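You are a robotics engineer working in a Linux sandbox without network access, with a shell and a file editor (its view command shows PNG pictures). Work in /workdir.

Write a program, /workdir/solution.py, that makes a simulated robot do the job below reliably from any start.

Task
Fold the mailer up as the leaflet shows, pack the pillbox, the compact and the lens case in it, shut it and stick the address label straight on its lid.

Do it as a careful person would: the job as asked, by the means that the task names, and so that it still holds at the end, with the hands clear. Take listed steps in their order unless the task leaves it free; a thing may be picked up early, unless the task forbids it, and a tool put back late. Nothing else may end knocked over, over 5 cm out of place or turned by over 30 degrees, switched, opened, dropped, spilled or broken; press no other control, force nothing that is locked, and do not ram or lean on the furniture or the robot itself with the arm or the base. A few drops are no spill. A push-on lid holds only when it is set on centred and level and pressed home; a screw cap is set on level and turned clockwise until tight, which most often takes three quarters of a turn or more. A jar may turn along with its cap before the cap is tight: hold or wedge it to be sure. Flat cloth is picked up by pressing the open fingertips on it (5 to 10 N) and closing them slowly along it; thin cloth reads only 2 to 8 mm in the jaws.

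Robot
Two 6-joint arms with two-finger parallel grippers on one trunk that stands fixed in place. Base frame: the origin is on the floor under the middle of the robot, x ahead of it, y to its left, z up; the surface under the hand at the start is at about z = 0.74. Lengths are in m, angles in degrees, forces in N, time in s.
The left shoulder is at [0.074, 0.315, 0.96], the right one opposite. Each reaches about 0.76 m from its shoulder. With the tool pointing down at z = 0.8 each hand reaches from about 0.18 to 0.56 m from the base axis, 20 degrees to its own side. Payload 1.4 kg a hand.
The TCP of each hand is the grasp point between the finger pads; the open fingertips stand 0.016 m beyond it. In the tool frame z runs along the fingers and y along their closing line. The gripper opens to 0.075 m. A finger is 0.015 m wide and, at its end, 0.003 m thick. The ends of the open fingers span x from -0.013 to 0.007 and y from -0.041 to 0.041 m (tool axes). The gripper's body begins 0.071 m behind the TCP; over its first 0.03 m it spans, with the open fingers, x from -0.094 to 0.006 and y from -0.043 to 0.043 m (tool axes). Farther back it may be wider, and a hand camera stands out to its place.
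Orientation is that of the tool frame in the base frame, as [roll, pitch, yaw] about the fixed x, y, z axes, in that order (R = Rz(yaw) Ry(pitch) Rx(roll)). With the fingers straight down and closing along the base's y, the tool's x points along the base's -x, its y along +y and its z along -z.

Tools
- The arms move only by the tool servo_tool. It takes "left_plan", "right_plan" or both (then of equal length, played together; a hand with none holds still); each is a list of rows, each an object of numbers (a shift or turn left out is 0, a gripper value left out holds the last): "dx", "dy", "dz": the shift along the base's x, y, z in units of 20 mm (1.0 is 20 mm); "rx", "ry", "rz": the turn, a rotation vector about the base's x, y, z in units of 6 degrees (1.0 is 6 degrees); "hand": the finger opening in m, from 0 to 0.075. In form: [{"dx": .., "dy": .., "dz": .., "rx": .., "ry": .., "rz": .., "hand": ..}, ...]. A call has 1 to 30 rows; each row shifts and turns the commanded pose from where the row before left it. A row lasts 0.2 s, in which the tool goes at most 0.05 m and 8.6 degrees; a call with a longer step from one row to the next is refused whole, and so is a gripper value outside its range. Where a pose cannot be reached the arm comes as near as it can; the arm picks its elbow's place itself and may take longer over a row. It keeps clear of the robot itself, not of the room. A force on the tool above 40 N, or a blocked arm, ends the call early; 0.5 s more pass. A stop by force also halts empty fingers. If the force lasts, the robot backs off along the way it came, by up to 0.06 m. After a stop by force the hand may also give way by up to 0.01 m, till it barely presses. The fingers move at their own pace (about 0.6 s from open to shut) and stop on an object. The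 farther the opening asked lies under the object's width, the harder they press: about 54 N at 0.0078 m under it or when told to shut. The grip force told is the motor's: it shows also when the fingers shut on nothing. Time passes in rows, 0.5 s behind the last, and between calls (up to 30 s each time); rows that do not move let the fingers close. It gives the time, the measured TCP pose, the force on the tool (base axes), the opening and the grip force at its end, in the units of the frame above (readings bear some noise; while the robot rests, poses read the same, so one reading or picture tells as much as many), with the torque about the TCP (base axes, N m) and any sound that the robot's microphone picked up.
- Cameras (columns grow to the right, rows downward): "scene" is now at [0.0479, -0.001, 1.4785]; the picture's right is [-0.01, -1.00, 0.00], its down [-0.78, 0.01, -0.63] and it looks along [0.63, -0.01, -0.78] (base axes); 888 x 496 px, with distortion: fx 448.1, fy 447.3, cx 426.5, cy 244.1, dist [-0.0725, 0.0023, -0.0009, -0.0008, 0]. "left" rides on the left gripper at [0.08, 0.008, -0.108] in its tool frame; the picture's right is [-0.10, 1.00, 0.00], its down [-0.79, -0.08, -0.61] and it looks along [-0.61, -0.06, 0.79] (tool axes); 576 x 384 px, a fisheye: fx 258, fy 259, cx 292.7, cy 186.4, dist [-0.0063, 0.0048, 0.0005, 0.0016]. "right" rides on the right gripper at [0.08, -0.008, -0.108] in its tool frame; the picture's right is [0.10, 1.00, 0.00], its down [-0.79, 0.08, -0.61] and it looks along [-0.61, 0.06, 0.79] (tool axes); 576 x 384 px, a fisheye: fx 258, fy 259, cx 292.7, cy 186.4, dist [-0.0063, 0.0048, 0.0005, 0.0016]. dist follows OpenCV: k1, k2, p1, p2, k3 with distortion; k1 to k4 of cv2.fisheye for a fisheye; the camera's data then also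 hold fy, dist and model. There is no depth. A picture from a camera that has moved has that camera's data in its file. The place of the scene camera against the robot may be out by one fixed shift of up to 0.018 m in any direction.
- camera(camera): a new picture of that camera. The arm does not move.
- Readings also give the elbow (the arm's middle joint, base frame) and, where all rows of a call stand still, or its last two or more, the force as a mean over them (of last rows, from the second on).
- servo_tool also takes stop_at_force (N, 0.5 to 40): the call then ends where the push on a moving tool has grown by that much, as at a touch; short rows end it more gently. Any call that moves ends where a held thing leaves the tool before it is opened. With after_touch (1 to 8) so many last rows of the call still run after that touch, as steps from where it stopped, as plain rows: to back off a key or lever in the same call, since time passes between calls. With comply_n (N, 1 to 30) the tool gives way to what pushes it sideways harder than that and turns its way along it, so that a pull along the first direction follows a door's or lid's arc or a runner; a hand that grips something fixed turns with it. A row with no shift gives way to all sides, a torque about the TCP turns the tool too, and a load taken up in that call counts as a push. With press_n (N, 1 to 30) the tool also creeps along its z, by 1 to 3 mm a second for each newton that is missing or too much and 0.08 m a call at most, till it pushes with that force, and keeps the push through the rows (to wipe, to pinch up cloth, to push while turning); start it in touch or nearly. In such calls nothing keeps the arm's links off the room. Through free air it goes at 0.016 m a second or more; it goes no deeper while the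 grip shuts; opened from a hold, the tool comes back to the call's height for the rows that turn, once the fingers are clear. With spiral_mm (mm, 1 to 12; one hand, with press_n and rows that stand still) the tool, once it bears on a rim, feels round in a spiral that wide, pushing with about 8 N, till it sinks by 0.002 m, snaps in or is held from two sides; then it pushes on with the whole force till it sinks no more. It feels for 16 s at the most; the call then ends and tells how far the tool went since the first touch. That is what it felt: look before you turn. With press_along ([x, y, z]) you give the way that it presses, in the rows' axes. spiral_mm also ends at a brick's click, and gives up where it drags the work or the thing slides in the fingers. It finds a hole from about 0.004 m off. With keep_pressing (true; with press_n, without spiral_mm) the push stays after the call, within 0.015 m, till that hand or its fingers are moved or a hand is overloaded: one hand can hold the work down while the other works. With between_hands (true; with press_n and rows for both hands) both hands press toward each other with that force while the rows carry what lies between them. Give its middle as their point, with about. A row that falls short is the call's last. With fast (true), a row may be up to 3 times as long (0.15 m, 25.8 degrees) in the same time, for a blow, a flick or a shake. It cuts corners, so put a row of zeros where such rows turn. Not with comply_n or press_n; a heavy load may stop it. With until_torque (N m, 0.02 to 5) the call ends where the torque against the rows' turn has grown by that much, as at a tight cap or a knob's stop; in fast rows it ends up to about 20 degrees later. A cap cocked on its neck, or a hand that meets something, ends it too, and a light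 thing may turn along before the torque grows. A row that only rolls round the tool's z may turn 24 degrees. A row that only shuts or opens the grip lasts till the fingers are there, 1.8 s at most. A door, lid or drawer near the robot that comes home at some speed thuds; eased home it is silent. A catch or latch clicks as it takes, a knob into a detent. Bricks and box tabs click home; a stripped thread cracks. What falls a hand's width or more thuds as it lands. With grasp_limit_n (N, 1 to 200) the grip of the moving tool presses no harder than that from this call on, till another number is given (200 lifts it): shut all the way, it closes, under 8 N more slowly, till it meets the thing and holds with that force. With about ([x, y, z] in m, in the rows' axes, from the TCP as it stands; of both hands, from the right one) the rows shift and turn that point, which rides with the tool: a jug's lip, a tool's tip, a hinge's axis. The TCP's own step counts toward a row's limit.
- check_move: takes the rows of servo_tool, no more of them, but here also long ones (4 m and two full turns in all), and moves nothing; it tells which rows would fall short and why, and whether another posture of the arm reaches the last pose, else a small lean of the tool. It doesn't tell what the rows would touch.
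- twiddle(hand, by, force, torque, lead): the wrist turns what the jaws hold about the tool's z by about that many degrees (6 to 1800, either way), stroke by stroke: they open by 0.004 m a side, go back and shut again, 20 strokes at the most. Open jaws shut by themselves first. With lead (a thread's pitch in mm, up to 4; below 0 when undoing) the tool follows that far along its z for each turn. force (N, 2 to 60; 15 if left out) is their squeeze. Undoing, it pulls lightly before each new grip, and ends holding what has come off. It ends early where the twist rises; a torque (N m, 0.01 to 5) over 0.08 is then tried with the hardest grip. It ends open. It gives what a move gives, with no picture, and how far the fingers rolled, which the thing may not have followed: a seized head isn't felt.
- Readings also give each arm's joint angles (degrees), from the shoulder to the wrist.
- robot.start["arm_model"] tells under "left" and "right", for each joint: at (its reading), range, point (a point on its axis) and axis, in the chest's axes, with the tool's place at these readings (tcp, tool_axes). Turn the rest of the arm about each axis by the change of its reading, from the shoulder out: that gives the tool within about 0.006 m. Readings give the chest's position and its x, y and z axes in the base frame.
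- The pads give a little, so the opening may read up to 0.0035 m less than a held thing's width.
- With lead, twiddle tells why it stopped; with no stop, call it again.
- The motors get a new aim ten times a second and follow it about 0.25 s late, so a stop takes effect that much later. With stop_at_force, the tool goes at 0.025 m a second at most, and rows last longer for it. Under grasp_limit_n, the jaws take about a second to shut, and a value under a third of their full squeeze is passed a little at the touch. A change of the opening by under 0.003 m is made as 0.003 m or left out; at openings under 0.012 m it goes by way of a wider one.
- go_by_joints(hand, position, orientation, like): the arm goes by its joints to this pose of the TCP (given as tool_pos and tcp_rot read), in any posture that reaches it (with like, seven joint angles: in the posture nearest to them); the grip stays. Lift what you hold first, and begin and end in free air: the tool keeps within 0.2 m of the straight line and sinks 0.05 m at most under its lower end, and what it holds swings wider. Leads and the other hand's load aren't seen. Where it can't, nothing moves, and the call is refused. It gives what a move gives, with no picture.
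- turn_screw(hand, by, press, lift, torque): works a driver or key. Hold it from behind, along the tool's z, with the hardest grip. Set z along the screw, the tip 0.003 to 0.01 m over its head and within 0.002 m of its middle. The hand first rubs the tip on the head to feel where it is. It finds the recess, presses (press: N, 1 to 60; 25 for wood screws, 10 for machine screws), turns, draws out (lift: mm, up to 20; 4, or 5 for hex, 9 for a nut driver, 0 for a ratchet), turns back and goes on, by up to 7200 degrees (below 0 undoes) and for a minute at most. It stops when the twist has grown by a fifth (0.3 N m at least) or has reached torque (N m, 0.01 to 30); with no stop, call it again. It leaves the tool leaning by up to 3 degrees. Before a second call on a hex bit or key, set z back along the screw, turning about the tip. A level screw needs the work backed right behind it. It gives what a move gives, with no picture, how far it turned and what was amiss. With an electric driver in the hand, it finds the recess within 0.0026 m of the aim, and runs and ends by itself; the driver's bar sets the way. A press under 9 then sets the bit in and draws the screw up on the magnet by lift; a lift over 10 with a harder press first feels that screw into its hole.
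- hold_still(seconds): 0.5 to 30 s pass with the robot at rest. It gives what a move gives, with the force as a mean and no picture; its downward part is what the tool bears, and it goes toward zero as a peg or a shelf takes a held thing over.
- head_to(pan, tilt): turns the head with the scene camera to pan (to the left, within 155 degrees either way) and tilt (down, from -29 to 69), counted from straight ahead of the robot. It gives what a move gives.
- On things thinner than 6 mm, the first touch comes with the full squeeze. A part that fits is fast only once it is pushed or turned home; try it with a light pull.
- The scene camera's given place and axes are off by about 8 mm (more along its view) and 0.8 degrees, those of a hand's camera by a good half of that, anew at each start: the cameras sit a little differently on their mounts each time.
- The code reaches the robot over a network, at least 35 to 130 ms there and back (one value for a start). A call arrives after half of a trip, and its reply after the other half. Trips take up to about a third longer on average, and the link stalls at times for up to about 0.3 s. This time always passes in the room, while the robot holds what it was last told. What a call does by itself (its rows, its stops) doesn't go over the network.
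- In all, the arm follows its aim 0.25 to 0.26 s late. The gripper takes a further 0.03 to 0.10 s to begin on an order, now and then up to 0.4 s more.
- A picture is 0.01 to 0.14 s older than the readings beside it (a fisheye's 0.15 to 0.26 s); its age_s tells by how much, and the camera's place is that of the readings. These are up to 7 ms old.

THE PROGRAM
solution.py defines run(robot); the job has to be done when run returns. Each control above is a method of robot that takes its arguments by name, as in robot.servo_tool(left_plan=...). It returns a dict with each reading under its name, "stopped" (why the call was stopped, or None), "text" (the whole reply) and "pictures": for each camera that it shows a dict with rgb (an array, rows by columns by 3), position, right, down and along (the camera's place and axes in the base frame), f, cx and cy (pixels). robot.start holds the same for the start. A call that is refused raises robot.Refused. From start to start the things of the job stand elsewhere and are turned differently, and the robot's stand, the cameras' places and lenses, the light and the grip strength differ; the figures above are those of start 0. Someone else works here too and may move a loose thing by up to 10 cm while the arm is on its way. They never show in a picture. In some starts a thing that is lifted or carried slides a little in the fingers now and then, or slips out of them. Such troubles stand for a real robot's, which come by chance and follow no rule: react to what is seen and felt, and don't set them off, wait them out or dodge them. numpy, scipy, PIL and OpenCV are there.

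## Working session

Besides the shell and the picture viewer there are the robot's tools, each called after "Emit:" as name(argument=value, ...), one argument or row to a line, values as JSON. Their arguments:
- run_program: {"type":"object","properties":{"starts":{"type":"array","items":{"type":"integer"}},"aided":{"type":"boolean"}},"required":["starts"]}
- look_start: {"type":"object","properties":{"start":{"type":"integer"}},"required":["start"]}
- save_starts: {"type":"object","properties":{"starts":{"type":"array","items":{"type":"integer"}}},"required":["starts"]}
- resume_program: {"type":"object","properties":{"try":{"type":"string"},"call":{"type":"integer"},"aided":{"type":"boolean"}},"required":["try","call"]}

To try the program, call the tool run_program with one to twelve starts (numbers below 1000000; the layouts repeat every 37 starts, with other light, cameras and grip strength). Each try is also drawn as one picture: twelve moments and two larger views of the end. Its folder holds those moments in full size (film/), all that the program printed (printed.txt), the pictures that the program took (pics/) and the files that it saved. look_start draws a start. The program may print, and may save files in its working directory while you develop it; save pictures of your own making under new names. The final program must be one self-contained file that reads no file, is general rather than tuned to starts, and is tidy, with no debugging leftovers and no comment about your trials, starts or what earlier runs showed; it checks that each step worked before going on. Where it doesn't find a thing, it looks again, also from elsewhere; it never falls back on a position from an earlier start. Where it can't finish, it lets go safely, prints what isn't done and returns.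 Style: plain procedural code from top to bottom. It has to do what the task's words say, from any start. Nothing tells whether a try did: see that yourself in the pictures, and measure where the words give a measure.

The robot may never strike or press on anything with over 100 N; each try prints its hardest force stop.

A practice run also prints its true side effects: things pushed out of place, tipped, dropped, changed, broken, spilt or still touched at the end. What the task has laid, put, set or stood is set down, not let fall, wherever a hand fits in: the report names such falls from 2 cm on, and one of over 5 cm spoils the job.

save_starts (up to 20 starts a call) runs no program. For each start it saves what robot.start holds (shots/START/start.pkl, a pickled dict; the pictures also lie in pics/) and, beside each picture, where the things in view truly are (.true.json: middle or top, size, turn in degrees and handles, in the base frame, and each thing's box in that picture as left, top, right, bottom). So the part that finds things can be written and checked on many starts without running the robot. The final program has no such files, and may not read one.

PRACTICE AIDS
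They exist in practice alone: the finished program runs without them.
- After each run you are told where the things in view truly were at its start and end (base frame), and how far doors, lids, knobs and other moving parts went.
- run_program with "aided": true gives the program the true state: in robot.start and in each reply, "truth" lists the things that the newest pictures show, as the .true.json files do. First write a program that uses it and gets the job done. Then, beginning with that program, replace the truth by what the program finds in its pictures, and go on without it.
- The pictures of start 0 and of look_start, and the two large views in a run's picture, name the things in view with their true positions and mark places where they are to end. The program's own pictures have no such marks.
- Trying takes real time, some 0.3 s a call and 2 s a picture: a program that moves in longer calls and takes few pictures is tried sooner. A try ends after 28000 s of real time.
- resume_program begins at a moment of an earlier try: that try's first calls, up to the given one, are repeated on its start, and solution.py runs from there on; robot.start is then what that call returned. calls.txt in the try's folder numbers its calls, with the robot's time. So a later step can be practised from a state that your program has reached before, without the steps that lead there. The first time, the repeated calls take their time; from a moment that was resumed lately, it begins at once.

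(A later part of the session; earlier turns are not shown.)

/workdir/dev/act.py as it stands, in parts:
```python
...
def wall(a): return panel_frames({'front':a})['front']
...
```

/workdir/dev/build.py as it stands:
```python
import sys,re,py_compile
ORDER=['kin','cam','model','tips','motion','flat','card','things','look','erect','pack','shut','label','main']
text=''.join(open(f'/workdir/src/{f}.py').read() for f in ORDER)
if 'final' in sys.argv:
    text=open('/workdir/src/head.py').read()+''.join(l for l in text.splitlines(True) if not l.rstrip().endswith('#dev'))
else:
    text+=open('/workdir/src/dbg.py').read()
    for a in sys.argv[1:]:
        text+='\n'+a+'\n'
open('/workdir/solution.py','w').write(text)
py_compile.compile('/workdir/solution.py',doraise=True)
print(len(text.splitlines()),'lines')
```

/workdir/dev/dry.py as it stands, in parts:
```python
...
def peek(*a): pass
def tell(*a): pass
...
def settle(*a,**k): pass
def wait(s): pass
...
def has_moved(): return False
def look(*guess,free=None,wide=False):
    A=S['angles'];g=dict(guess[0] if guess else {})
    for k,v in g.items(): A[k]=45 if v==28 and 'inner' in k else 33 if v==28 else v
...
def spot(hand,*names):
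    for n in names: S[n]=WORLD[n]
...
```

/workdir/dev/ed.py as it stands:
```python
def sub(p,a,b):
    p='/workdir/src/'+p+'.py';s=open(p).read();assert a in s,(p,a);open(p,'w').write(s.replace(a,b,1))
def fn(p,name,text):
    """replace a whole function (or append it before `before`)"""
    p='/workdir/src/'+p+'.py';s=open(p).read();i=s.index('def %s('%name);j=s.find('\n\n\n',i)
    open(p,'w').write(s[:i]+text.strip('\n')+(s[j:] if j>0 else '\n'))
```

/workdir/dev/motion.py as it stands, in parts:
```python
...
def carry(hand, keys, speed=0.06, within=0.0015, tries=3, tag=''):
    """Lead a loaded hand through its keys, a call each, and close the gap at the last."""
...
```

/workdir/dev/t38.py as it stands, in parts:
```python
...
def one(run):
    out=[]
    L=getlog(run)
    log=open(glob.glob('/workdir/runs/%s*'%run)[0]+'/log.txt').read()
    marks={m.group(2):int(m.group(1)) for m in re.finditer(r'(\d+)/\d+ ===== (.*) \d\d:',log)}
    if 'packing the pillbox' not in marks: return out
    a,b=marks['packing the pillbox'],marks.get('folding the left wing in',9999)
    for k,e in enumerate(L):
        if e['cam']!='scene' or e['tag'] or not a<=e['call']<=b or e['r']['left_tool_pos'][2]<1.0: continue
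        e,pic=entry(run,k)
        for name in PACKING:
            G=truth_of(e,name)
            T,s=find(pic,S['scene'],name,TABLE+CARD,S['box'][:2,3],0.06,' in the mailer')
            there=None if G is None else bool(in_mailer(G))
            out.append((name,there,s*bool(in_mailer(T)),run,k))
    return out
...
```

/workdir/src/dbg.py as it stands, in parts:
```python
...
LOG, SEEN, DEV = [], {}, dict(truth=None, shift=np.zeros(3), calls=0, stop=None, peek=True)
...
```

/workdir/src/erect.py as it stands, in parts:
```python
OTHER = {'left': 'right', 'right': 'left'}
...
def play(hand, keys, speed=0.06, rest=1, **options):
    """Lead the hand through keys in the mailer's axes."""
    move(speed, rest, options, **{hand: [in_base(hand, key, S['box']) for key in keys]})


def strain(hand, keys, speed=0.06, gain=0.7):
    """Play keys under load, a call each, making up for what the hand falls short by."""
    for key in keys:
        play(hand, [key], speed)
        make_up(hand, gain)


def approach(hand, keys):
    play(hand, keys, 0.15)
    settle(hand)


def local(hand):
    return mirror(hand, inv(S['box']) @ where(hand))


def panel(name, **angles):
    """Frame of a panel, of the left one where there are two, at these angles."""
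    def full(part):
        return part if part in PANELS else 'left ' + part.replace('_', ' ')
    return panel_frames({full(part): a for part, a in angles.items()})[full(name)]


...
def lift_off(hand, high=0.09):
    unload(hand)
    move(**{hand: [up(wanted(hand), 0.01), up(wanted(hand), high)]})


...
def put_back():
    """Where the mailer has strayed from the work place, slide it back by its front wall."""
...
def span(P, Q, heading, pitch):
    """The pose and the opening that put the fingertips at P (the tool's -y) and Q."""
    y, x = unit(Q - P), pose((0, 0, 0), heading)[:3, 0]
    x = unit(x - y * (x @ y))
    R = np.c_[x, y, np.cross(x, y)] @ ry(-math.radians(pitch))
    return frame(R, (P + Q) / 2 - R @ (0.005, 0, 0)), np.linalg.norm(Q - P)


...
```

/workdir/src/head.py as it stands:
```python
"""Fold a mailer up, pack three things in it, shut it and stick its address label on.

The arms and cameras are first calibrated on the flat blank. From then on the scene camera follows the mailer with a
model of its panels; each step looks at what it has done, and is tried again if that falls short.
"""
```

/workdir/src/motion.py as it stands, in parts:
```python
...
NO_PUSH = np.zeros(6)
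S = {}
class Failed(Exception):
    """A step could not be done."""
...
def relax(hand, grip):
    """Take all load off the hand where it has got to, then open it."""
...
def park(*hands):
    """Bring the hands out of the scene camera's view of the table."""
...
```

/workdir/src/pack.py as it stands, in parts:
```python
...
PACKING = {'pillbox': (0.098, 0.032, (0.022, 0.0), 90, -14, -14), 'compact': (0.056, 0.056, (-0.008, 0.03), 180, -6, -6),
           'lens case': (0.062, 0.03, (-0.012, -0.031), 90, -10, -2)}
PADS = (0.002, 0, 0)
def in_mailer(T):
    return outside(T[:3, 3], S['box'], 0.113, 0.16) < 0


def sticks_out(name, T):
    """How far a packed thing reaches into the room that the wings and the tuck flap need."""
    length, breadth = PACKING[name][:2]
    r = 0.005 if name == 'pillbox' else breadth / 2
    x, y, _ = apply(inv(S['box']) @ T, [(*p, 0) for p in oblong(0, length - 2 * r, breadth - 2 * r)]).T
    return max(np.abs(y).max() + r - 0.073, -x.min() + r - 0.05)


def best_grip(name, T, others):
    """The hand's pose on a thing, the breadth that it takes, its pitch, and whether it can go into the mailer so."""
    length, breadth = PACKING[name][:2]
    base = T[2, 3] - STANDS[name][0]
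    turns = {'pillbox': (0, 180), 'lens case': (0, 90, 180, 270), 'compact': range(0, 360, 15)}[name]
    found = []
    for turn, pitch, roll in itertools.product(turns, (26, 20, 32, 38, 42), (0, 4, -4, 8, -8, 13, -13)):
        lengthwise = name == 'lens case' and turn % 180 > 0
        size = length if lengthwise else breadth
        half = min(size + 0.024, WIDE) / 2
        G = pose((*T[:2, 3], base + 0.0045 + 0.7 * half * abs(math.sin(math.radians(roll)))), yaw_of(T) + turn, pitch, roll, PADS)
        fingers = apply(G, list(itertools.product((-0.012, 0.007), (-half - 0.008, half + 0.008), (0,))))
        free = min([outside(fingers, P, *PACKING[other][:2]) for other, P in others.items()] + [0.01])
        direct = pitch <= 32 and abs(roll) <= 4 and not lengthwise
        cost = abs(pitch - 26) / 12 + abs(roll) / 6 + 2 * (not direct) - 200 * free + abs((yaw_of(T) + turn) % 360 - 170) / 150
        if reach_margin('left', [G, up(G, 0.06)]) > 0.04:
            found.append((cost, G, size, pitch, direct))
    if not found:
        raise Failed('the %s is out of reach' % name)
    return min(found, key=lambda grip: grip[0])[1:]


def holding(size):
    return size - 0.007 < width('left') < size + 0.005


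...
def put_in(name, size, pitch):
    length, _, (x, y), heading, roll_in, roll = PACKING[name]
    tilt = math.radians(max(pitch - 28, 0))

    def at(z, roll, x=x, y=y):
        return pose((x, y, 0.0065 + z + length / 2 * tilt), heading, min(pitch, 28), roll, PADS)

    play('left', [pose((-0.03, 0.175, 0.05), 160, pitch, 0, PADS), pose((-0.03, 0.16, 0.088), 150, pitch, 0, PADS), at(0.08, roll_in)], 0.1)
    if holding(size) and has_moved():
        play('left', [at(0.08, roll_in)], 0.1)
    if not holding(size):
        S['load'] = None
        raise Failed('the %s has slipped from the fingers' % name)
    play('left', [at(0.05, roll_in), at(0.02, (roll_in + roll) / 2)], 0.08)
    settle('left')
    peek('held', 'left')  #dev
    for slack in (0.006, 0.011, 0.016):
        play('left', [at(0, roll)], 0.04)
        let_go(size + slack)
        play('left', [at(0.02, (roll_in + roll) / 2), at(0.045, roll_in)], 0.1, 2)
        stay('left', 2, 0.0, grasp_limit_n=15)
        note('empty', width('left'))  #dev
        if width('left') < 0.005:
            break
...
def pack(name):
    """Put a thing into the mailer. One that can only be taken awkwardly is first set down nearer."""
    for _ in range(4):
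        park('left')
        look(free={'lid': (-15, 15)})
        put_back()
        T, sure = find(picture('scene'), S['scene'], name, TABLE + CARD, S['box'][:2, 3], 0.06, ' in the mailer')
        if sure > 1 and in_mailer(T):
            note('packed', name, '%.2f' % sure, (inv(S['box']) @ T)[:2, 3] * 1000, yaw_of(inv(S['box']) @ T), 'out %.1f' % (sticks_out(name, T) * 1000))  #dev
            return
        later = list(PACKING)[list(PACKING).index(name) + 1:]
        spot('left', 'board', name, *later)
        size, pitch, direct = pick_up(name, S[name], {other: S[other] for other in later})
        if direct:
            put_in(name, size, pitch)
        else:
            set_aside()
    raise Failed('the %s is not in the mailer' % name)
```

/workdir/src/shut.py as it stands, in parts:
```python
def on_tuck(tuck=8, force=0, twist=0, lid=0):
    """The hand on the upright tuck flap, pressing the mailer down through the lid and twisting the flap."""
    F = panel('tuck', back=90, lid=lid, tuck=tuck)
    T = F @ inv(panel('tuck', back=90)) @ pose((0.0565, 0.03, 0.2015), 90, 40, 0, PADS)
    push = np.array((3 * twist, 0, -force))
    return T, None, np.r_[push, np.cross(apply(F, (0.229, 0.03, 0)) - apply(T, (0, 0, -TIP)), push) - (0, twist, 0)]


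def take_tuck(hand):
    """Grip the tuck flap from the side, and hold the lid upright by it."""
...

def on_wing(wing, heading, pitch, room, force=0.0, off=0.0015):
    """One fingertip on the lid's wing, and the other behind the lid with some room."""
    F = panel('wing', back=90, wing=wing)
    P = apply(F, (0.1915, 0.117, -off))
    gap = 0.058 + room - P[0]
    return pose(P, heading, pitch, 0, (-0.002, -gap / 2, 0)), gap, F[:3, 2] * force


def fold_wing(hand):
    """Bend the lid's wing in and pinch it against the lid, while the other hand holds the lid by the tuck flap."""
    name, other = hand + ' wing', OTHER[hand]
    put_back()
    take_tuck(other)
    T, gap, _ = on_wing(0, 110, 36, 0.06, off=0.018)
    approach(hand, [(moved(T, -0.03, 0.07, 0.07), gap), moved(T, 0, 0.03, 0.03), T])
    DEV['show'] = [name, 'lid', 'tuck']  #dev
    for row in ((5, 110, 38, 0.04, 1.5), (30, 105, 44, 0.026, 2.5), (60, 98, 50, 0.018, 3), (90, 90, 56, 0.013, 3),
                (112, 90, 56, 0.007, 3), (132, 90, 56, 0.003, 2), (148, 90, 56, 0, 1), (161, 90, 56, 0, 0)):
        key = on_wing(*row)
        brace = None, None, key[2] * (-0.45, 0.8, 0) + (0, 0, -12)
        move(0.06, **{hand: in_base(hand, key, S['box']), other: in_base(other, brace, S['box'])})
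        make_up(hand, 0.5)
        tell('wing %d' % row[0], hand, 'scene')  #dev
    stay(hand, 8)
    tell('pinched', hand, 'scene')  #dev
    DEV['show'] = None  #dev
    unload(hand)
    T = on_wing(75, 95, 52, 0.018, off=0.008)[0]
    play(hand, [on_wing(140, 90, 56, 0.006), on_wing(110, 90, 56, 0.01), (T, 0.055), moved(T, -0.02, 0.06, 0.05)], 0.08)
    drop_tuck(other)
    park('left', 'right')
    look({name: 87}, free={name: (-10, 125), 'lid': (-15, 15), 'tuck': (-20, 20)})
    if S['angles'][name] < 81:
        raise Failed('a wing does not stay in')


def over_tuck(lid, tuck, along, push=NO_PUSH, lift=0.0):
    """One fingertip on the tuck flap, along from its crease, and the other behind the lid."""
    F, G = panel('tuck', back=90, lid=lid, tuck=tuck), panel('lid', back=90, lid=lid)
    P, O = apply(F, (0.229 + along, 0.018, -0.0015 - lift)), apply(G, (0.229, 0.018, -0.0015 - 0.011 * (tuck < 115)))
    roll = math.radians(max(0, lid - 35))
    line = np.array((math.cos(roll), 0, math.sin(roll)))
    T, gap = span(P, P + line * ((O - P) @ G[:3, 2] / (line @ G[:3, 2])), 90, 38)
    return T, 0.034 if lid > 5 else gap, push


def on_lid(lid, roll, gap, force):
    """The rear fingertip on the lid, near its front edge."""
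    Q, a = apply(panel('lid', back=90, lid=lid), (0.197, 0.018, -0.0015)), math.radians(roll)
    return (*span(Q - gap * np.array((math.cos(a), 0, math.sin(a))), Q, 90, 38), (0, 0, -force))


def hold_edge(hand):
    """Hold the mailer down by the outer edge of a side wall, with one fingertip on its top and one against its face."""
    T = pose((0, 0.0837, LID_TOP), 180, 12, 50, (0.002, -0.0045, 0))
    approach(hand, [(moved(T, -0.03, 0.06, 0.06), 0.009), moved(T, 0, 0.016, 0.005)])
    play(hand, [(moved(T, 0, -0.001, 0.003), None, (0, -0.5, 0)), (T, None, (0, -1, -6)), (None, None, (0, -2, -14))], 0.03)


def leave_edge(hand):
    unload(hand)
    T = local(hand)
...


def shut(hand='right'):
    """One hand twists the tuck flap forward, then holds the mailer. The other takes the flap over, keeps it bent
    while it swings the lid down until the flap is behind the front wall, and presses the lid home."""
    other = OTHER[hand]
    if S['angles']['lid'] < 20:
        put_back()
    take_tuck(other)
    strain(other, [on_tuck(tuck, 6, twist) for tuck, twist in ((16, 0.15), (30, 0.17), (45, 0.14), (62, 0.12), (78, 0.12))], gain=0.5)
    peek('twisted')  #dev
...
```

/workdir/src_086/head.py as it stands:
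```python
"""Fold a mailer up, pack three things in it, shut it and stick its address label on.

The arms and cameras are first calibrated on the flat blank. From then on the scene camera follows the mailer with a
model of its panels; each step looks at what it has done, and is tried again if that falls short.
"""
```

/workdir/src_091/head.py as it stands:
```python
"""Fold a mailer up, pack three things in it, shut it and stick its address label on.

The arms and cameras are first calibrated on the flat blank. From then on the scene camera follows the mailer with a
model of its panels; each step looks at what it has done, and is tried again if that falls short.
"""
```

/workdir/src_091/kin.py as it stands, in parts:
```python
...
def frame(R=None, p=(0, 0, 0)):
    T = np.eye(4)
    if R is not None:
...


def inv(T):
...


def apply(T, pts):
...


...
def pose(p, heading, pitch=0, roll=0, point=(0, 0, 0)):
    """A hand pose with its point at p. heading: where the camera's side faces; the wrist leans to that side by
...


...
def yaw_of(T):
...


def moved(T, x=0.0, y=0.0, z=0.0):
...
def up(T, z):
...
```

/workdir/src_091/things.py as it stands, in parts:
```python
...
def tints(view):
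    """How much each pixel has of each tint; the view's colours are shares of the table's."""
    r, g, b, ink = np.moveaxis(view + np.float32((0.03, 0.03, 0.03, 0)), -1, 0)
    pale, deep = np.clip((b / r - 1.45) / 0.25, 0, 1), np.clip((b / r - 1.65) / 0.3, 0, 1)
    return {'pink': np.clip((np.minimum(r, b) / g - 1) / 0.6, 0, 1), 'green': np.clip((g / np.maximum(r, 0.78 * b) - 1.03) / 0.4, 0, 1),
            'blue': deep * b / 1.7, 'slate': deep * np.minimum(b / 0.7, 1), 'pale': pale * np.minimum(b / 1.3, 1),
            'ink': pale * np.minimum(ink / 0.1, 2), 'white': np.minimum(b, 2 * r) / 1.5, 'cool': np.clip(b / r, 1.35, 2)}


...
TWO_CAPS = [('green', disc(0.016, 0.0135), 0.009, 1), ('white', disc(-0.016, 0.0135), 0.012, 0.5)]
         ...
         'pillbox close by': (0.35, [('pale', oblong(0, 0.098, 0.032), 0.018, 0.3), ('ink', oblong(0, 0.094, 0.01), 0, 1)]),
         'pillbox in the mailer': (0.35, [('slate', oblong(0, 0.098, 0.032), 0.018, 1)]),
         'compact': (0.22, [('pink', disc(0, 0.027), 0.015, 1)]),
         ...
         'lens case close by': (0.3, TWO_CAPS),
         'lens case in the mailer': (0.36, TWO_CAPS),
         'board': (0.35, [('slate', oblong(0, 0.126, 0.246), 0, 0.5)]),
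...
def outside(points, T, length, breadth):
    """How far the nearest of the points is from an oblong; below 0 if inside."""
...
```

View /tmp/a.png

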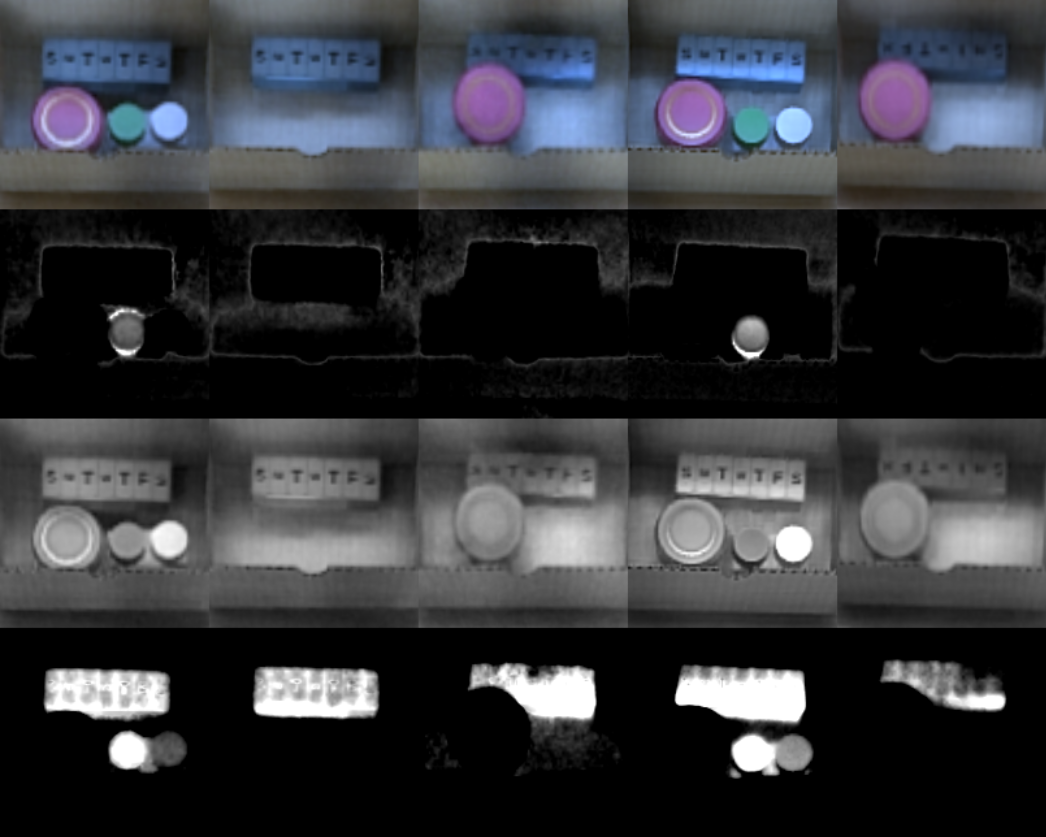

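```bash
cd /workdir && cp -r src src_098 && python3 - <<'E'
exec(open('/workdir/dev/ed.py').read())
sub('things',"""            'blue': deep * b / 1.7,""","""            'teal': np.clip((g / r - 1.3) / 0.5, 0, 1) * np.clip((g / b - 0.7) / 0.15, 0, 1), 'blue': deep * b / 1.7,""")
sub('things',"""'blue': deep * b / 1.7, 'slate': deep * np.minimum(b / 0.7, 1), 'pale': pale * np.minimum(b / 1.3, 1),
            'ink': pale * np.minimum(ink / 0.1, 2), 'white': np.minimum(b, 2 * r) / 1.5, 'cool': np.clip(b / r, 1.35, 2)}""",
"""'blue': deep * b / 1.7,
            'slate': deep * np.minimum(b / 0.7, 1), 'pale': pale * np.minimum(b / 1.3, 1), 'ink': pale * np.minimum(ink / 0.1, 2),
            'white': np.minimum(b, 2 * r) / 1.5, 'cool': np.clip(b / r, 1.35, 2)}""")
sub('things',"""'lens case in the mailer': (0.36, TWO_CAPS),""","""'lens case in the mailer': (0.3, [('teal', *TWO_CAPS[0][1:]), TWO_CAPS[1]]),""")
sub('things',"""'pillbox in the mailer': (0.35,""","""'pillbox in the mailer': (0.28,""")

# shut
fn('shut','over_tuck','''
def over_tuck(lid, tuck, along, push=NO_PUSH, lift=0.0):
    """One fingertip on the tuck flap, along from its crease, and the other behind the lid."""
    F, G = panel('tuck', back=90, lid=lid, tuck=tuck), panel('lid', back=90, lid=lid)
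    room = np.interp(tuck, (80, 112, 120), (0.018, 0.011, 0))
    P, O = apply(F, (0.229 + along, 0.018, -0.0015 - lift)), apply(G, (0.229, 0.018, -0.0015 - room))
    roll = math.radians(max(0, lid - 35))
    line = np.array((math.cos(roll), 0, math.sin(roll)))
    T, gap = span(P, P + line * ((O - P) @ G[:3, 2] / (line @ G[:3, 2])), 90, 38)
    return T, 0.034 if lid > 5 else gap, push
''')
s=open('/workdir/src/shut.py').read()
s=s[:s.index("def shut(hand")]+'''def tuck_in(hand):
    """The other hand twists the tuck flap forward, then holds the mailer. This one takes the flap over, and keeps it bent
    while it swings the lid down until the flap is behind the front wall."""
    other = OTHER[hand]
    if S['angles']['lid'] < 20:
        put_back()
    take_tuck(other)
    strain(other, [on_tuck(tuck, 6, twist) for tuck, twist in ((16, 0.15), (30, 0.17), (45, 0.14), (62, 0.12), (78, 0.12))], gain=0.5)
    peek('twisted')  #dev
    T, gap, _ = over_tuck(0, 78, 0.04, lift=0.012)
    approach(hand, [(moved(T, -0.03, 0.12, 0.02), gap), moved(T, 0, 0.02, 0.015), T])
    play(hand, [over_tuck(0, 80, 0.04, (0.35, 0, -2.2))], 0.03, 2)
    relax(other, 0.025)
    play(other, [local(other) @ frame(None, (0, 0, -0.06)), pose((-0.06, 0.16, 0.16), 160, 20, 35)], 0.12)
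    DEV['show'] = ['lid', 'tuck', 'left wing']  #dev
    tell('handed', hand, other)  #dev
    hold_edge(other)
    tell('edge', other)  #dev
    strain(hand, [over_tuck(0, 95, 0.04, (0, 0, -2.7))], 0.05, 0.4)
    tell('bend 95', hand, other)  #dev
    for force in (2.5, 3.5, 4.5, 6):
        strain(hand, [over_tuck(0, 112, 0.04, (0.15 * force, 0, -force))], 0.05, 0.4)
        tell('bend 112', hand, other)  #dev
        if local(hand)[2, 3] < 0.167:
            break
    else:
        raise Failed('the tuck flap would not bend')
    swing = ((2, 120, 0.036, (-0.5, 0, -4)), (14, 122, 0.034, (-1.8, 0, -6)), (27, 122, 0.034, (-0.8, 0, -7)), (40, 123, 0.035, (0.7, 0, -6)),
             (52, 124, 0.035, (1.6, 0, -4.5)), (62, 124, 0.033, (1.4, 0, -3.7)), (69, 122, 0.03, (0.7, 0, -3.2)))
    for row in swing:
        strain(hand, [over_tuck(*row)], 0.05, 0.4)
        tell('swing %d %d' % row[:2], hand, other)  #dev
        if S['reply'][hand + '_grip_force'] > 11:
            raise Failed('the tuck flap has slipped from under the finger')
    for row in ((72, 20, 0.036, 4), (75, 6, 0.042, 5), (81, 0, 0.055, 7), (88, 0, 0.06, 10)):
        strain(hand, [on_lid(*row)], 0.05, 0.3)
        tell('in %d' % row[0], hand, other)  #dev
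    DEV['show'] = None  #dev
    leave_edge(other)


def shut(hand='right'):
    """Tuck the lid in unless it is, and press it home until its crease has set."""
    if S['angles']['lid'] < 70:
        tuck_in(hand)
    else:
        T, gap, _ = on_lid(S['angles']['lid'], 0, 0.06, 0)
        approach(hand, [(up(T, 0.06), gap), up(T, 0.01)])
        play(hand, [on_lid(90, 0, 0.06, 3)], 0.05)
    play(hand, [on_lid(90, 0, 0.06, 20)], 0.05, 4)
    wait(12)
    lift_off(hand)
    park('left', 'right')
    look({'lid': 90, 'tuck': 90}, {'lid': 55, 'tuck': 42}, free={'lid': (-15, 93), 'tuck': (-20, 100)})
    if S['angles']['lid'] < 86:
        raise Failed('the lid does not stay shut')
'''
open('/workdir/src/shut.py','w').write(s)

# wing
fn('shut','on_wing','''
def on_wing(wing, heading, pitch, room, force=0.0, off=0.0015):
    """One fingertip on the lid's wing, pushing a little away from its crease, and the other behind the lid with some room."""
    P = apply(panel('wing', back=90, wing=wing), (0.1915, 0.117, -off))
    gap = 0.058 + room - P[0]
    return pose(P, heading, pitch, 0, (-0.002, -gap / 2, 0)), gap, panel('wing', back=90, wing=0.85 * wing)[:3, 2] * force
''')
E
python3 - <<'E'
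exec(open('/workdir/dev/sl.py').read())
for w in (30,60,90,112): print(w, panel('wing',back=90,wing=w)[:3,2].round(2).tolist(), (apply(panel('wing',back=90,wing=w),(0.1915,0.117,0))*1000).round(0).tolist())
E
grep -h ">> [0-9]* wing \(60\|90\)" runs/098*/log.txt | cut -d' ' -f4- | cut -c1-150 | awk 'NR<=24'; grep -n "===== folding the left wing" -A 16 runs/098_start141/log.txt | cut -c1-170
```

```text
30 [-0.87, -0.5, 0.0] [37.0, 112.0, 135.0]
60 [-0.5, -0.87, 0.0] [22.0, 97.0, 135.0]
90 [-0.0, -1.0, 0.0] [17.0, 77.0, 135.0]
112 [0.37, -0.93, -0.0] [19.0, 62.0, 135.0]
wing 60 left at [ 48.8 101.1 131.7] off [-0.1 -2.2 -1.7] rot [-0.7 -0.1 -0.8] Fz 3.8 g 0.053 0.0 [58.1, 5.7, -0.7]
wing 90 left at [ 44.5  76.1 133.8] off [ 0.8 -3.5  0.4] rot [-0.7 -0.5 -0.5] Fz 0.0 g 0.053 0.2 [104.1, 5.7, -0.5]
wing 60 right at [  47.  -102.   131.3] off [-1.8  1.3 -2.2] rot [ 0.  -0.1  0.3] Fz 0.0 g 0.0536 0.1 [60.4, 4.9, 1.1]
wing 90 right at [ 49.9 -82.2 136.9] off [ 6.1 -2.6  3.6] rot [ 0.3 -1.1 -0.3] Fz -0.6 g 0.0536 0.0 [91.1, 4.9, 1.1]
wing 60 left at [ 50.9 103.9 135.3] off [2.1 0.6 1.8] rot [-0.1 -0.1  0.2] Fz 3.6 g 0.0528 0.0 [52.7, 4.6, 1.4]
wing 90 left at [ 38.7  77.2 129.9] off [-5.  -2.4 -3.5] rot [-0.6  0.2 -0.7] Fz -0.3 g 0.0532 0.5 [99.2, 4.6, 1.4]
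wing 60 right at [  50.5 -104.6  132. ] off [ 1.7 -1.3 -1.5] rot [-0.  -0.3 -0.1] Fz -1.3 g 0.0536 0.0 [54.7, 4.7, 1.9]
wing 90 right at [ 44.1 -76.7 135.8] off [0.3 2.9 2.5] rot [ 0.7 -0.2 -0.1] Fz 0.0 g 0.0536 0.2 [103.1, 4.7, 2.0]
wing 60 left at [ 51.4 103.8 132.7] off [ 2.5  0.5 -0.7] rot [ 0.2 -1.4 -0.4] Fz 2.5 g 0.0536 0.1 [56.6, 5.4, 0.6]
wing 90 left at [ 38.3  77.2 136.8] off [-5.4 -2.4  3.4] rot [-0.5  1.2 -0.1] Fz -0.3 g 0.0536 0.5 [101.8, 5.3, 0.8]
wing 60 right at [  50.2 -105.7  130.4] off [ 1.3 -2.4 -3.1] rot [-0.6 -0.5 -0.1] Fz 1.9 g 0.0528 0.0 [51.6, 4.8, 1.3]
wing 90 right at [ 42.2 -75.1 140.6] off [-1.6  4.5  7.3] rot [ 1.1 -0.1  0.4] Fz -0.7 g 0.0532 0.1 [104.0, 4.8, 1.4]
wing 60 left at [ 54.8 103.6 132.8] off [ 5.9  0.3 -0.7] rot [-0.6 -1.   0.2] Fz 3.2 g 0.0534 0.1 [53.9, 4.3, 2.3]
wing 90 left at [ 35.4  75.1 128.6] off [-8.4 -4.5 -4.7] rot [-0.7  1.5 -0.7] Fz -0.5 g 0.0538 0.3 [101.9, 4.5, 2.2]
wing 60 right at [  49.8 -104.4  132.6] off [ 0.9 -1.1 -0.8] rot [-0.6 -0.5 -0.2] Fz 2.1 g 0.0536 0.0 [54.0, 3.8, 2.3]
wing 90 right at [ 44.7 -78.2 139.8] off [1.  1.4 6.4] rot [ 1.1 -0.3 -0. ] Fz -0.9 g 0.0538 0.3 [96.8, 3.8, 2.3]
wing 60 left at [ 50.6 103.8 135.4] off [1.7 0.5 1.9] rot [-0.2 -0.7 -0.2] Fz 1.6 g 0.0536 0.1 [56.6, 5.2, 0.5]
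wing 90 left at [ 39.6  76.  137.1] off [-4.2 -3.6  3.7] rot [-1.2  0.9 -0.3] Fz -0.2 g 0.054 0.0 [102.9, 5.2, 0.5]
wing 60 right at [  52.3 -102.1  133.8] off [3.5 1.2 0.4] rot [ 0.2 -1.3 -0.1] Fz 1.7 g 0.0533 0.1 [58.5, 2.2, 4.7]
wing 90 right at [ 37.8 -75.7 136.6] off [-5.9  4.   3.3] rot [1.2 0.9 0.5] Fz -0.9 g 0.0536 0.1 [98.1, 2.2, 5.4]
wing 60 left at [ 53.3 101.4 132.6] off [ 4.4 -1.9 -0.9] rot [-0.5 -0.9 -0.1] Fz 3.9 g 0.0532 0.1 [52.1, 5.5, 0.4]
wing 90 left at [ 42.1  76.  129.3] off [-1.7 -3.6 -4. ] rot [-0.   0.3 -0.6] Fz -1.1 g 0.0537 0.2 [100.8, 5.5, 0.3]
wing 60 right at [  49.7 -104.   134.3] off [ 0.8 -0.7  0.8] rot [-0.  -0.6  0.3] Fz 3.2 g 0.0532 0.1 [57.1, 4.1, 3.1]
wing 90 right at [ 43.7 -74.6 140. ] off [-0.   5.   6.7] rot [ 1.3 -0.7  0.8] Fz -0.9 g 0.0535 0.2 [104.6, 4.1, 3.1]
205:630/1044 ===== folding the left wing in 08:10:00
206-640/1059 clamped the tuck flap 0.0021 50.2
207-642/1060   pic 119 scene  | lid=5
208-642/1060 look 119 q 0.35 err [-1.4 -0.7] 1
209-647/1068 >> 120 wing 5 left at [ 70.  127.8 131.6] off [-4.4  1.9 -2.1] rot [0.6 1.2 0.1] Fz -0.5 g 0.0437 0.0 [14.0, 5.3, 1.3]
210-649/1070 >> 121 wing 30 left at [ 62.1 119.6 133. ] off [ 2.4 -0.2 -0.6] rot [ 0.1 -0.1  0.1] Fz -2.3 g 0.0464 0.1 [23.5, 5.3, 1.0]
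211-651/1072 >> 122 wing 60 left at [ 52.3 105.  133. ] off [ 3.4  1.7 -0.5] rot [-0.2 -1.2  0.1] Fz 1.9 g 0.054 0.1 [51.9, 5.7, 0.2]
212-653/1073 >> 123 wing 90 left at [ 67.3  87.7 139.2] off [23.5  8.1  5.8] rot [ 1.2 -5.5  1.3] Fz -0.2 g 0.054 0.1 [65.5, 5.8, 0.1]
213-655/1074 >> 124 wing 112 left at [ 62.7  83.7 138.1] off [20.8 19.1  4.8] rot [ 1.8 -4.3  2.1] Fz -0.1 g 0.0457 0.1 [67.6, 7.2, -2.6]
214-657/1076   pic 125 scene  | box 435 -7 -2 tilt 0
215-657/1076 >> 125 wing 132 left at [ 62.8  76.6 129.2] off [19.4 24.2 -4.1] rot [ 3.1 -2.7  3. ] Fz 0.3 g 0.0347 0.0 [34.2, 8.4, -4.8]
216-659/1077 >> 126 wing 148 left at [ 57.9  59.4 133.1] off [11.9 14.4 -0.2] rot [ 1.2 -1.5  2.2] Fz 1.2 g 0.0232 0.1 [32.9, 10.0, -7.1]
217-661/1078   pic 127 scene  | box 435 -9 -2 tilt 0
218-661/1078 >> 127 wing 161 left at [ 54.7  55.4 133.2] off [ 4.6 14.7 -0.1] rot [0.5 0.7 2.2] Fz 2.2 g 0.0159 0.0 [32.9, 9.9, -7.0]
219-663/1080 >> 128 pinched left at [ 55.   55.2 133.1] off [ 5.  14.5 -0.2] rot [0.5 1.  2.2] Fz 1.1 g 0.0161 0.1 [32.9, 9.8, -6.8]
220-669/1093   pic 129 scene  | box 430 -9 -1 tilt 0
221-669/1093 look 129 q 0.44 err [-0.7 -0.4] 0 lw=32(33) lid=3() tuck=-0()
```

```bash
cd /workdir && python3 - <<'E'
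exec(open('/workdir/dev/ed.py').read())
fn('shut','on_wing','''
def on_wing(wing, heading, pitch, room, force=0.0, off=0.0015):
    """One fingertip on the lid's wing, and the other behind the lid with some room. Half way round the push
    points a little outward, so that the fingertip does not slide to the crease."""
    P = apply(panel('wing', back=90, wing=wing), (0.1915, 0.117, -off))
    gap = 0.058 + room - P[0]
    push = panel('wing', back=90, wing=wing - 11 * (45 < wing < 85))[:3, 2] * force
    return pose(P, heading, pitch, 0, (-0.002, -gap / 2, 0)), gap, push
''')
sub('shut',"""(60, 98, 50, 0.018, 3), (90, 90, 56, 0.013, 3),
                (112, 90, 56, 0.007, 3),""","""(60, 98, 50, 0.018, 3.3), (76, 94, 53, 0.015, 3.3),
                (92, 90, 56, 0.013, 3), (112, 90, 56, 0.007, 3),""")
# pack
fn('pack','sticks_out','XXX')
sub('pack','XXX\n\n\n','')
sub('pack',""", yaw_of(inv(S['box']) @ T), 'out %.1f' % (sticks_out(name, T) * 1000))  #dev""",""", '%.0f' % yaw_of(inv(S['box']) @ T))  #dev""")
sub('pack',"""    play('left', [pose((-0.03, 0.175, 0.05), 160, pitch, 0, PADS), pose((-0.03, 0.16, 0.088), 150, pitch, 0, PADS), at(0.08, roll_in)], 0.1)
    if holding(size) and has_moved():
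        play('left', [at(0.08, roll_in)], 0.1)
    if not holding(size):
        S['load'] = None
        raise Failed('the %s has slipped from the fingers' % name)
    play('left', [at(0.05, roll_in), at(0.02, (roll_in + roll) / 2)], 0.08)
    settle('left')
""","""    def carry(*keys):
        play('left', keys, 0.1)
        if not holding(size):
            S['load'] = None
            raise Failed('the %s has slipped from the fingers' % name)

    beside = pose((-0.03, 0.175, 0.05), 160, pitch, 0, PADS)
    carry(beside)
    if has_moved():
        carry(beside)
    carry(pose((-0.03, 0.16, 0.088), 150, pitch, 0, PADS), at(0.08, roll_in), at(0.05, roll_in), at(0.02, (roll_in + roll) / 2))
    settle('left')
""")
sub('pack',"""        spot('left', 'board', name, *later)
""","""        spot('left', 'board', name, *later)
        if in_mailer(S[name]):
            return
""")
E
sed -i 's/for name in PACKING:\n            G/XX/' dev/t38.py && python3 - <<'E'
s=open('/workdir/dev/t38.py').read()
s=s.replace("        for name in PACKING:\n            G","        for name in ('lens case',):\n            G").replace("Pool(8)","Pool(2)")
open('/workdir/dev/t38.py','w').write(s)
E
python3 dev/t38.py; sed -n '/^def put_in/,/^def pack/p' src/pack.py
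```

```text
lens case True 55 low [('1.51', '145', 110), ('1.52', '145', 111), ('1.52', '145', 112), ('2.85', '138', 118), ('2.85', '138', 119)] high [('3.33', '142', 106), ('3.33', '142', 107), ('3.35', '132', 101), ('3.36', '132', 102)]
lens case False 416 low  high [('0.35', '137', 101), ('0.35', '143', 90), ('0.36', '143', 89), ('0.36', '143', 91)]
def put_in(name, size, pitch):
    length, _, (x, y), heading, roll_in, roll = PACKING[name]
    tilt = math.radians(max(pitch - 28, 0))

    def at(z, roll, x=x, y=y):
        return pose((x, y, 0.0065 + z + length / 2 * tilt), heading, min(pitch, 28), roll, PADS)

    def carry(*keys):
        play('left', keys, 0.1)
        if not holding(size):
            S['load'] = None
            raise Failed('the %s has slipped from the fingers' % name)

    beside = pose((-0.03, 0.175, 0.05), 160, pitch, 0, PADS)
    carry(beside)
    if has_moved():
        carry(beside)
    carry(pose((-0.03, 0.16, 0.088), 150, pitch, 0, PADS), at(0.08, roll_in), at(0.05, roll_in), at(0.02, (roll_in + roll) / 2))
    settle('left')
    peek('held', 'left')  #dev
    for slack in (0.006, 0.011, 0.016):
        play('left', [at(0, roll)], 0.04)
        let_go(size + slack)
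        play('left', [at(0.02, (roll_in + roll) / 2), at(0.045, roll_in)], 0.1, 2)
        stay('left', 2, 0.0, grasp_limit_n=15)
        note('empty', width('left'))  #dev
        if width('left') < 0.005:
            break
    else:
        raise Failed('the %s stays in the fingers' % name)
    if name == 'pillbox':
        play('left', [at(0.035, 0, -0.024), at(0.002, 0, -0.024), at(0.002, -4, -0.004), (at(0.002, -13, 0.018), None, (1, 0, 0)),
                      (at(0.014, -5, 0.0), None, NO_PUSH), at(0.045, 0, 0.0)])
    play('left', [up(local('left'), 0.055), pose((-0.04, 0.17, 0.13), 140, 20)], 0.12, grasp_limit_n=200)


def pack(name):
```

```bash
cd /workdir && python3 - <<'E'
exec(open('/workdir/dev/ed.py').read())
sub('pack',"""at(0.08, roll_in), at(0.05, roll_in), at(0.02, (roll_in + roll) / 2))
""","""at(0.08, roll_in), at(0.05, roll_in))
    carry(at(0.02, (roll_in + roll) / 2))
""")
sub('pack',"""min([outside(fingers, P, *PACKING[other][:2]) for other, P in others.items()] + [0.01])""","""min(0.01, *(outside(fingers, *other) for other in others))""")
sub('pack',"""{other: S[other] for other in later})""","""[(S['box'], 0.14, 0.21)] + [(S[other], *PACKING[other][:2]) for other in later])""")
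sub('pack','''its pitch, and whether it can go into the mailer so."""''','''its pitch, and whether it can go into the mailer so.
    The fingers keep clear of the others, each an oblong as (pose, length, breadth)."""''')
E
grep -n "best_grip\|pick_up" dev/*.py | head; python3 dev/build.py && timeout 500 python3 dev/dry.py 0 5 2>&1 | tail -8
```

```text
dev/dry.py:55:_let_go=let_go;_pick=pick_up;HELD=[None]
dev/dry.py:56:def pick_up(name,*a): HELD[0]=name;return _pick(name,*a)
2247 lines
0 yaw 1 [[7, 7], 'sticking the label on: the label is not on the lid'] [('0.020',), (['0.38', '0.43'],), (array([365.,  20.]),), ((270, -10), 45, False)] {} 633 s
5 yaw 24 [[7, 7], 'sticking the label on: the label is not on the lid'] [('-0.050',), (['0.47', '0.33'],), (array([365., -40.]),), ((90, -30), 45, False)] {} 638 s
```

```bash
cd /workdir && python3 dev/build.py "DEV['stop']='sticking the label on'" "DEV['from']=[('098_start140',673),('098_start142',660),('098_start141',630),('098_start145',564),('098_start138',512)]"
```

```text
2251 lines
```

Emit:
resume_program(
  try="098_start140",
  call=673,
  aided=true,
)

```text
start 140: the program ran to its end; ended at 1242 s after 68 calls; force stops 0; side effects: none; picture: runs/100_start140/film.png
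truly, at the start (base frame, m): mailer middle [0.418, -0.019, 0.741], turned -89.0 degrees; pillbox middle [0.605, 0.322, 0.759], turned -154.0 degrees; mailer inside top [0.422, -0.019, 0.743], turned -89.0 degrees; compact middle [0.57, 0.394, 0.758], turned -154.0 degrees; lens case middle [0.535, 0.467, 0.758], turned -154.0 degrees; address label middle [0.401, -0.332, 0.815], turned -109.0 degrees; label feeder middle [0.437, -0.344, 0.777], turned -109.0 degrees; mailer right inner wall middle [0.421, -0.208, 0.741], turned to 0.0 degrees (shut 90.0, open 0.0); mailer right wall top middle [0.42, -0.174, 0.741], turned to 0.0 degrees (shut 90.0, open 0.0); mailer right front ear middle [0.333, -0.13, 0.741], turned to -0.0 degrees (shut 90.0, open 0.0); mailer right outer wall middle [0.42, -0.139, 0.741], turned to -0.0 degrees (shut 90.0, open 0.0); lost property board middle [0.568, 0.399, 0.745], turned -154.0 degrees; mailer right back ear middle [0.506, -0.128, 0.741], turned to 0.0 degrees (shut 90.0, open 0.0)
truly, at the end (base frame, m): address label middle [0.401, -0.332, 0.815], turned -109.0 degrees; label feeder middle [0.437, -0.344, 0.777], turned -109.0 degrees; mailer left wall top middle [0.423, 0.116, 0.805], turned to 86.1 degrees (shut 90.0, open 0.0); lost property board middle [0.568, 0.399, 0.745], turned -154.0 degrees; mailer left outer wall middle [0.423, 0.12, 0.773], turned to 89.6 degrees (shut 90.0, open 0.0); mailer left inner wall middle [0.423, 0.113, 0.774], turned to 93.2 degrees (shut 90.0, open 0.0); mailer right wall top middle [0.42, -0.054, 0.805], turned to 87.3 degrees (shut 90.0, open 0.0)
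truly, parts that move: mailer right inner wall turns from 90 (shut) to 0 (open) degrees: 0 at the start, -0.1 to 124.4 on the way, 92 at the end; mailer right wall top turns from 90 (shut) to 0 (open) degrees: 0 at the start, -0.1 to 89.8 on the way, 87.3 at the end; mailer right front ear turns from 90 (shut) to 0 (open) degrees: -0 at the start, -27.9 to 168.9 on the way, 89.5 at the end; mailer right outer wall turns from 90 (shut) to 0 (open) degrees: -0 at the start, -1.9 to 90.4 on the way, 89.6 at the end; mailer right back ear turns from 90 (shut) to 0 (open) degrees: 0 at the start, 0 to 163.1 on the way, 89.5 at the end; mailer left inner wall turns from 90 (shut) to 0 (open) degrees: 0 at the start, 0 to 139.3 on the way, 93.2 at the end; mailer left wall top turns from 90 (shut) to 0 (open) degrees: 0 at the start, -0.4 to 87.3 on the way, 86.1 at the end; mailer left front ear turns from 90 (shut) to 0 (open) degrees: -0 at the start, -27.9 to 161.7 on the way, 89.5 at the end
```

Emit:
resume_program(
  try="098_start141",
  call=630,
  aided=true,
)

```text
start 141: the program ran to its end; ended at 1353 s after 206 calls; force stops 0; side effects: none; picture: runs/101_start141/film.png
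truly, at the start (base frame, m): mailer middle [0.437, 0.011, 0.741], turned -103.0 degrees; pillbox middle [0.65, 0.249, 0.759], turned -167.0 degrees; mailer inside top [0.441, 0.01, 0.743], turned -103.0 degrees; compact middle [0.632, 0.327, 0.758], turned -167.0 degrees; lens case middle [0.613, 0.405, 0.758], turned -167.0 degrees; address label middle [0.429, -0.353, 0.815], turned -90.0 degrees; mailer right front ear middle [0.328, -0.077, 0.741], turned to -0.0 degrees (shut 90.0, open 0.0); mailer right outer wall middle [0.411, -0.106, 0.741], turned to -0.0 degrees (shut 90.0, open 0.0); mailer right wall top middle [0.403, -0.14, 0.741], turned to 0.0 degrees (shut 90.0, open 0.0); mailer right inner wall middle [0.396, -0.173, 0.741], turned to 0.0 degrees (shut 90.0, open 0.0); mailer front wall middle [0.352, 0.03, 0.741], turned to 0.0 degrees (shut 90.0, open 0.0); mailer left front ear middle [0.377, 0.137, 0.741], turned to -0.0 degrees (shut 90.0, open 0.0); mailer right back ear middle [0.498, -0.115, 0.741], turned to 0.0 degrees (shut 90.0, open 0.0); mailer left inner wall middle [0.479, 0.196, 0.741], turned to 0.0 degrees (shut 90.0, open 0.0); mailer left wall top middle [0.471, 0.162, 0.741], turned to 0.0 degrees (shut 90.0, open 0.0); mailer back wall middle [0.523, -0.008, 0.741], turned to -0.0 degrees (shut 90.0, open 0.0)
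truly, at the end (base frame, m): address label middle [0.429, -0.353, 0.815], turned -90.0 degrees; label feeder middle [0.467, -0.353, 0.777], turned -90.0 degrees; mailer left wall top middle [0.441, 0.082, 0.805], turned to 86.8 degrees (shut 90.0, open 0.0); mailer right wall top middle [0.429, -0.088, 0.805], turned to 81.6 degrees (shut 90.0, open 0.0); mailer left outer wall middle [0.441, 0.085, 0.773], turned to 89.6 degrees (shut 90.0, open 0.0); mailer right outer wall middle [0.429, -0.092, 0.773], turned to 89.6 degrees (shut 90.0, open 0.0); mailer left inner wall middle [0.441, 0.078, 0.774], turned to 92.5 degrees (shut 90.0, open 0.0); mailer right inner wall middle [0.429, -0.085, 0.775], turned to 97.7 degrees (shut 90.0, open 0.0); lost property board middle [0.631, 0.332, 0.745], turned -167.0 degrees
truly, parts that move: mailer right front ear turns from 90 (shut) to 0 (open) degrees: -0 at the start, -73.7 to 166.4 on the way, 89.5 at the end; mailer right outer wall turns from 90 (shut) to 0 (open) degrees: -0 at the start, -2.2 to 90.4 on the way, 89.6 at the end; mailer right wall top turns from 90 (shut) to 0 (open) degrees: 0 at the start, -0.1 to 83.2 on the way, 81.6 at the end; mailer right inner wall turns from 90 (shut) to 0 (open) degrees: 0 at the start, 0 to 129.3 on the way, 97.7 at the end; mailer front wall turns from 90 (shut) to 0 (open) degrees: 0 at the start, -41.1 to 159.8 on the way, 89.4 at the end; mailer left front ear turns from 90 (shut) to 0 (open) degrees: -0 at the start, -73.7 to 171.6 on the way, 89.5 at the end; mailer right back ear turns from 90 (shut) to 0 (open) degrees: 0 at the start, -0.1 to 163.4 on the way, 89.5 at the end; mailer left inner wall turns from 90 (shut) to 0 (open) degrees: 0 at the start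, 0 to 131.8 on the way, 92.5 at the end
```

Emit:
resume_program(
  try="098_start142",
  call=660,
  aided=true,
)

```text
start 142: the program ran to its end; ended at 1213 s after 68 calls; force stops 0; side effects: none; picture: runs/102_start142/film.png
truly, at the start (base frame, m): mailer middle [0.465, 0.058, 0.741], turned -97.0 degrees; pillbox middle [0.518, 0.384, 0.759], turned -143.0 degrees; mailer inside top [0.469, 0.057, 0.743], turned -97.0 degrees; compact middle [0.469, 0.448, 0.758], turned -143.0 degrees; lens case middle [0.421, 0.512, 0.758], turned -143.0 degrees; address label middle [0.428, -0.319, 0.815], turned -108.0 degrees; label feeder middle [0.464, -0.33, 0.777], turned -108.0 degrees; mailer right inner wall middle [0.441, -0.13, 0.741], turned to 0.0 degrees (shut 90.0, open 0.0); lost property board middle [0.466, 0.452, 0.745], turned -143.0 degrees; mailer right wall top middle [0.445, -0.096, 0.741], turned to 0.0 degrees (shut 90.0, open 0.0); mailer right front ear middle [0.365, -0.041, 0.741], turned to -0.0 degrees (shut 90.0, open 0.0); mailer right outer wall middle [0.45, -0.062, 0.741], turned to -0.0 degrees (shut 90.0, open 0.0); mailer right back ear middle [0.537, -0.062, 0.741], turned to 0.0 degrees (shut 90.0, open 0.0)
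truly, at the end (base frame, m): address label middle [0.428, -0.319, 0.815], turned -108.0 degrees; label feeder middle [0.464, -0.33, 0.777], turned -108.0 degrees; lost property board middle [0.466, 0.452, 0.745], turned -143.0 degrees; mailer left wall top middle [0.421, 0.13, 0.805], turned to 87.4 degrees (shut 90.0, open 0.0); mailer left outer wall middle [0.421, 0.134, 0.773], turned to 89.6 degrees (shut 90.0, open 0.0); mailer left inner wall middle [0.421, 0.127, 0.774], turned to 92.0 degrees (shut 90.0, open 0.0)
truly, parts that move: mailer right inner wall turns from 90 (shut) to 0 (open) degrees: 0 at the start, -0.2 to 132.7 on the way, 94.6 at the end; mailer right wall top turns from 90 (shut) to 0 (open) degrees: 0 at the start, -0.1 to 87.1 on the way, 84.7 at the end; mailer right front ear turns from 90 (shut) to 0 (open) degrees: -0 at the start, -76.6 to 167.3 on the way, 89.5 at the end; mailer right outer wall turns from 90 (shut) to 0 (open) degrees: -0 at the start, -2.9 to 90.4 on the way, 89.6 at the end; mailer right back ear turns from 90 (shut) to 0 (open) degrees: 0 at the start, -0.1 to 164.2 on the way, 89.5 at the end; mailer left front ear turns from 90 (shut) to 0 (open) degrees: -0 at the start, -76.6 to 164.4 on the way, 89.5 at the end; mailer left inner wall turns from 90 (shut) to 0 (open) degrees: 0 at the start, 0 to 134.3 on the way, 92 at the end; mailer left wall top turns from 90 (shut) to 0 (open) degrees: 0 at the start, -0.1 to 88.5 on the way, 87.4 at the end
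```

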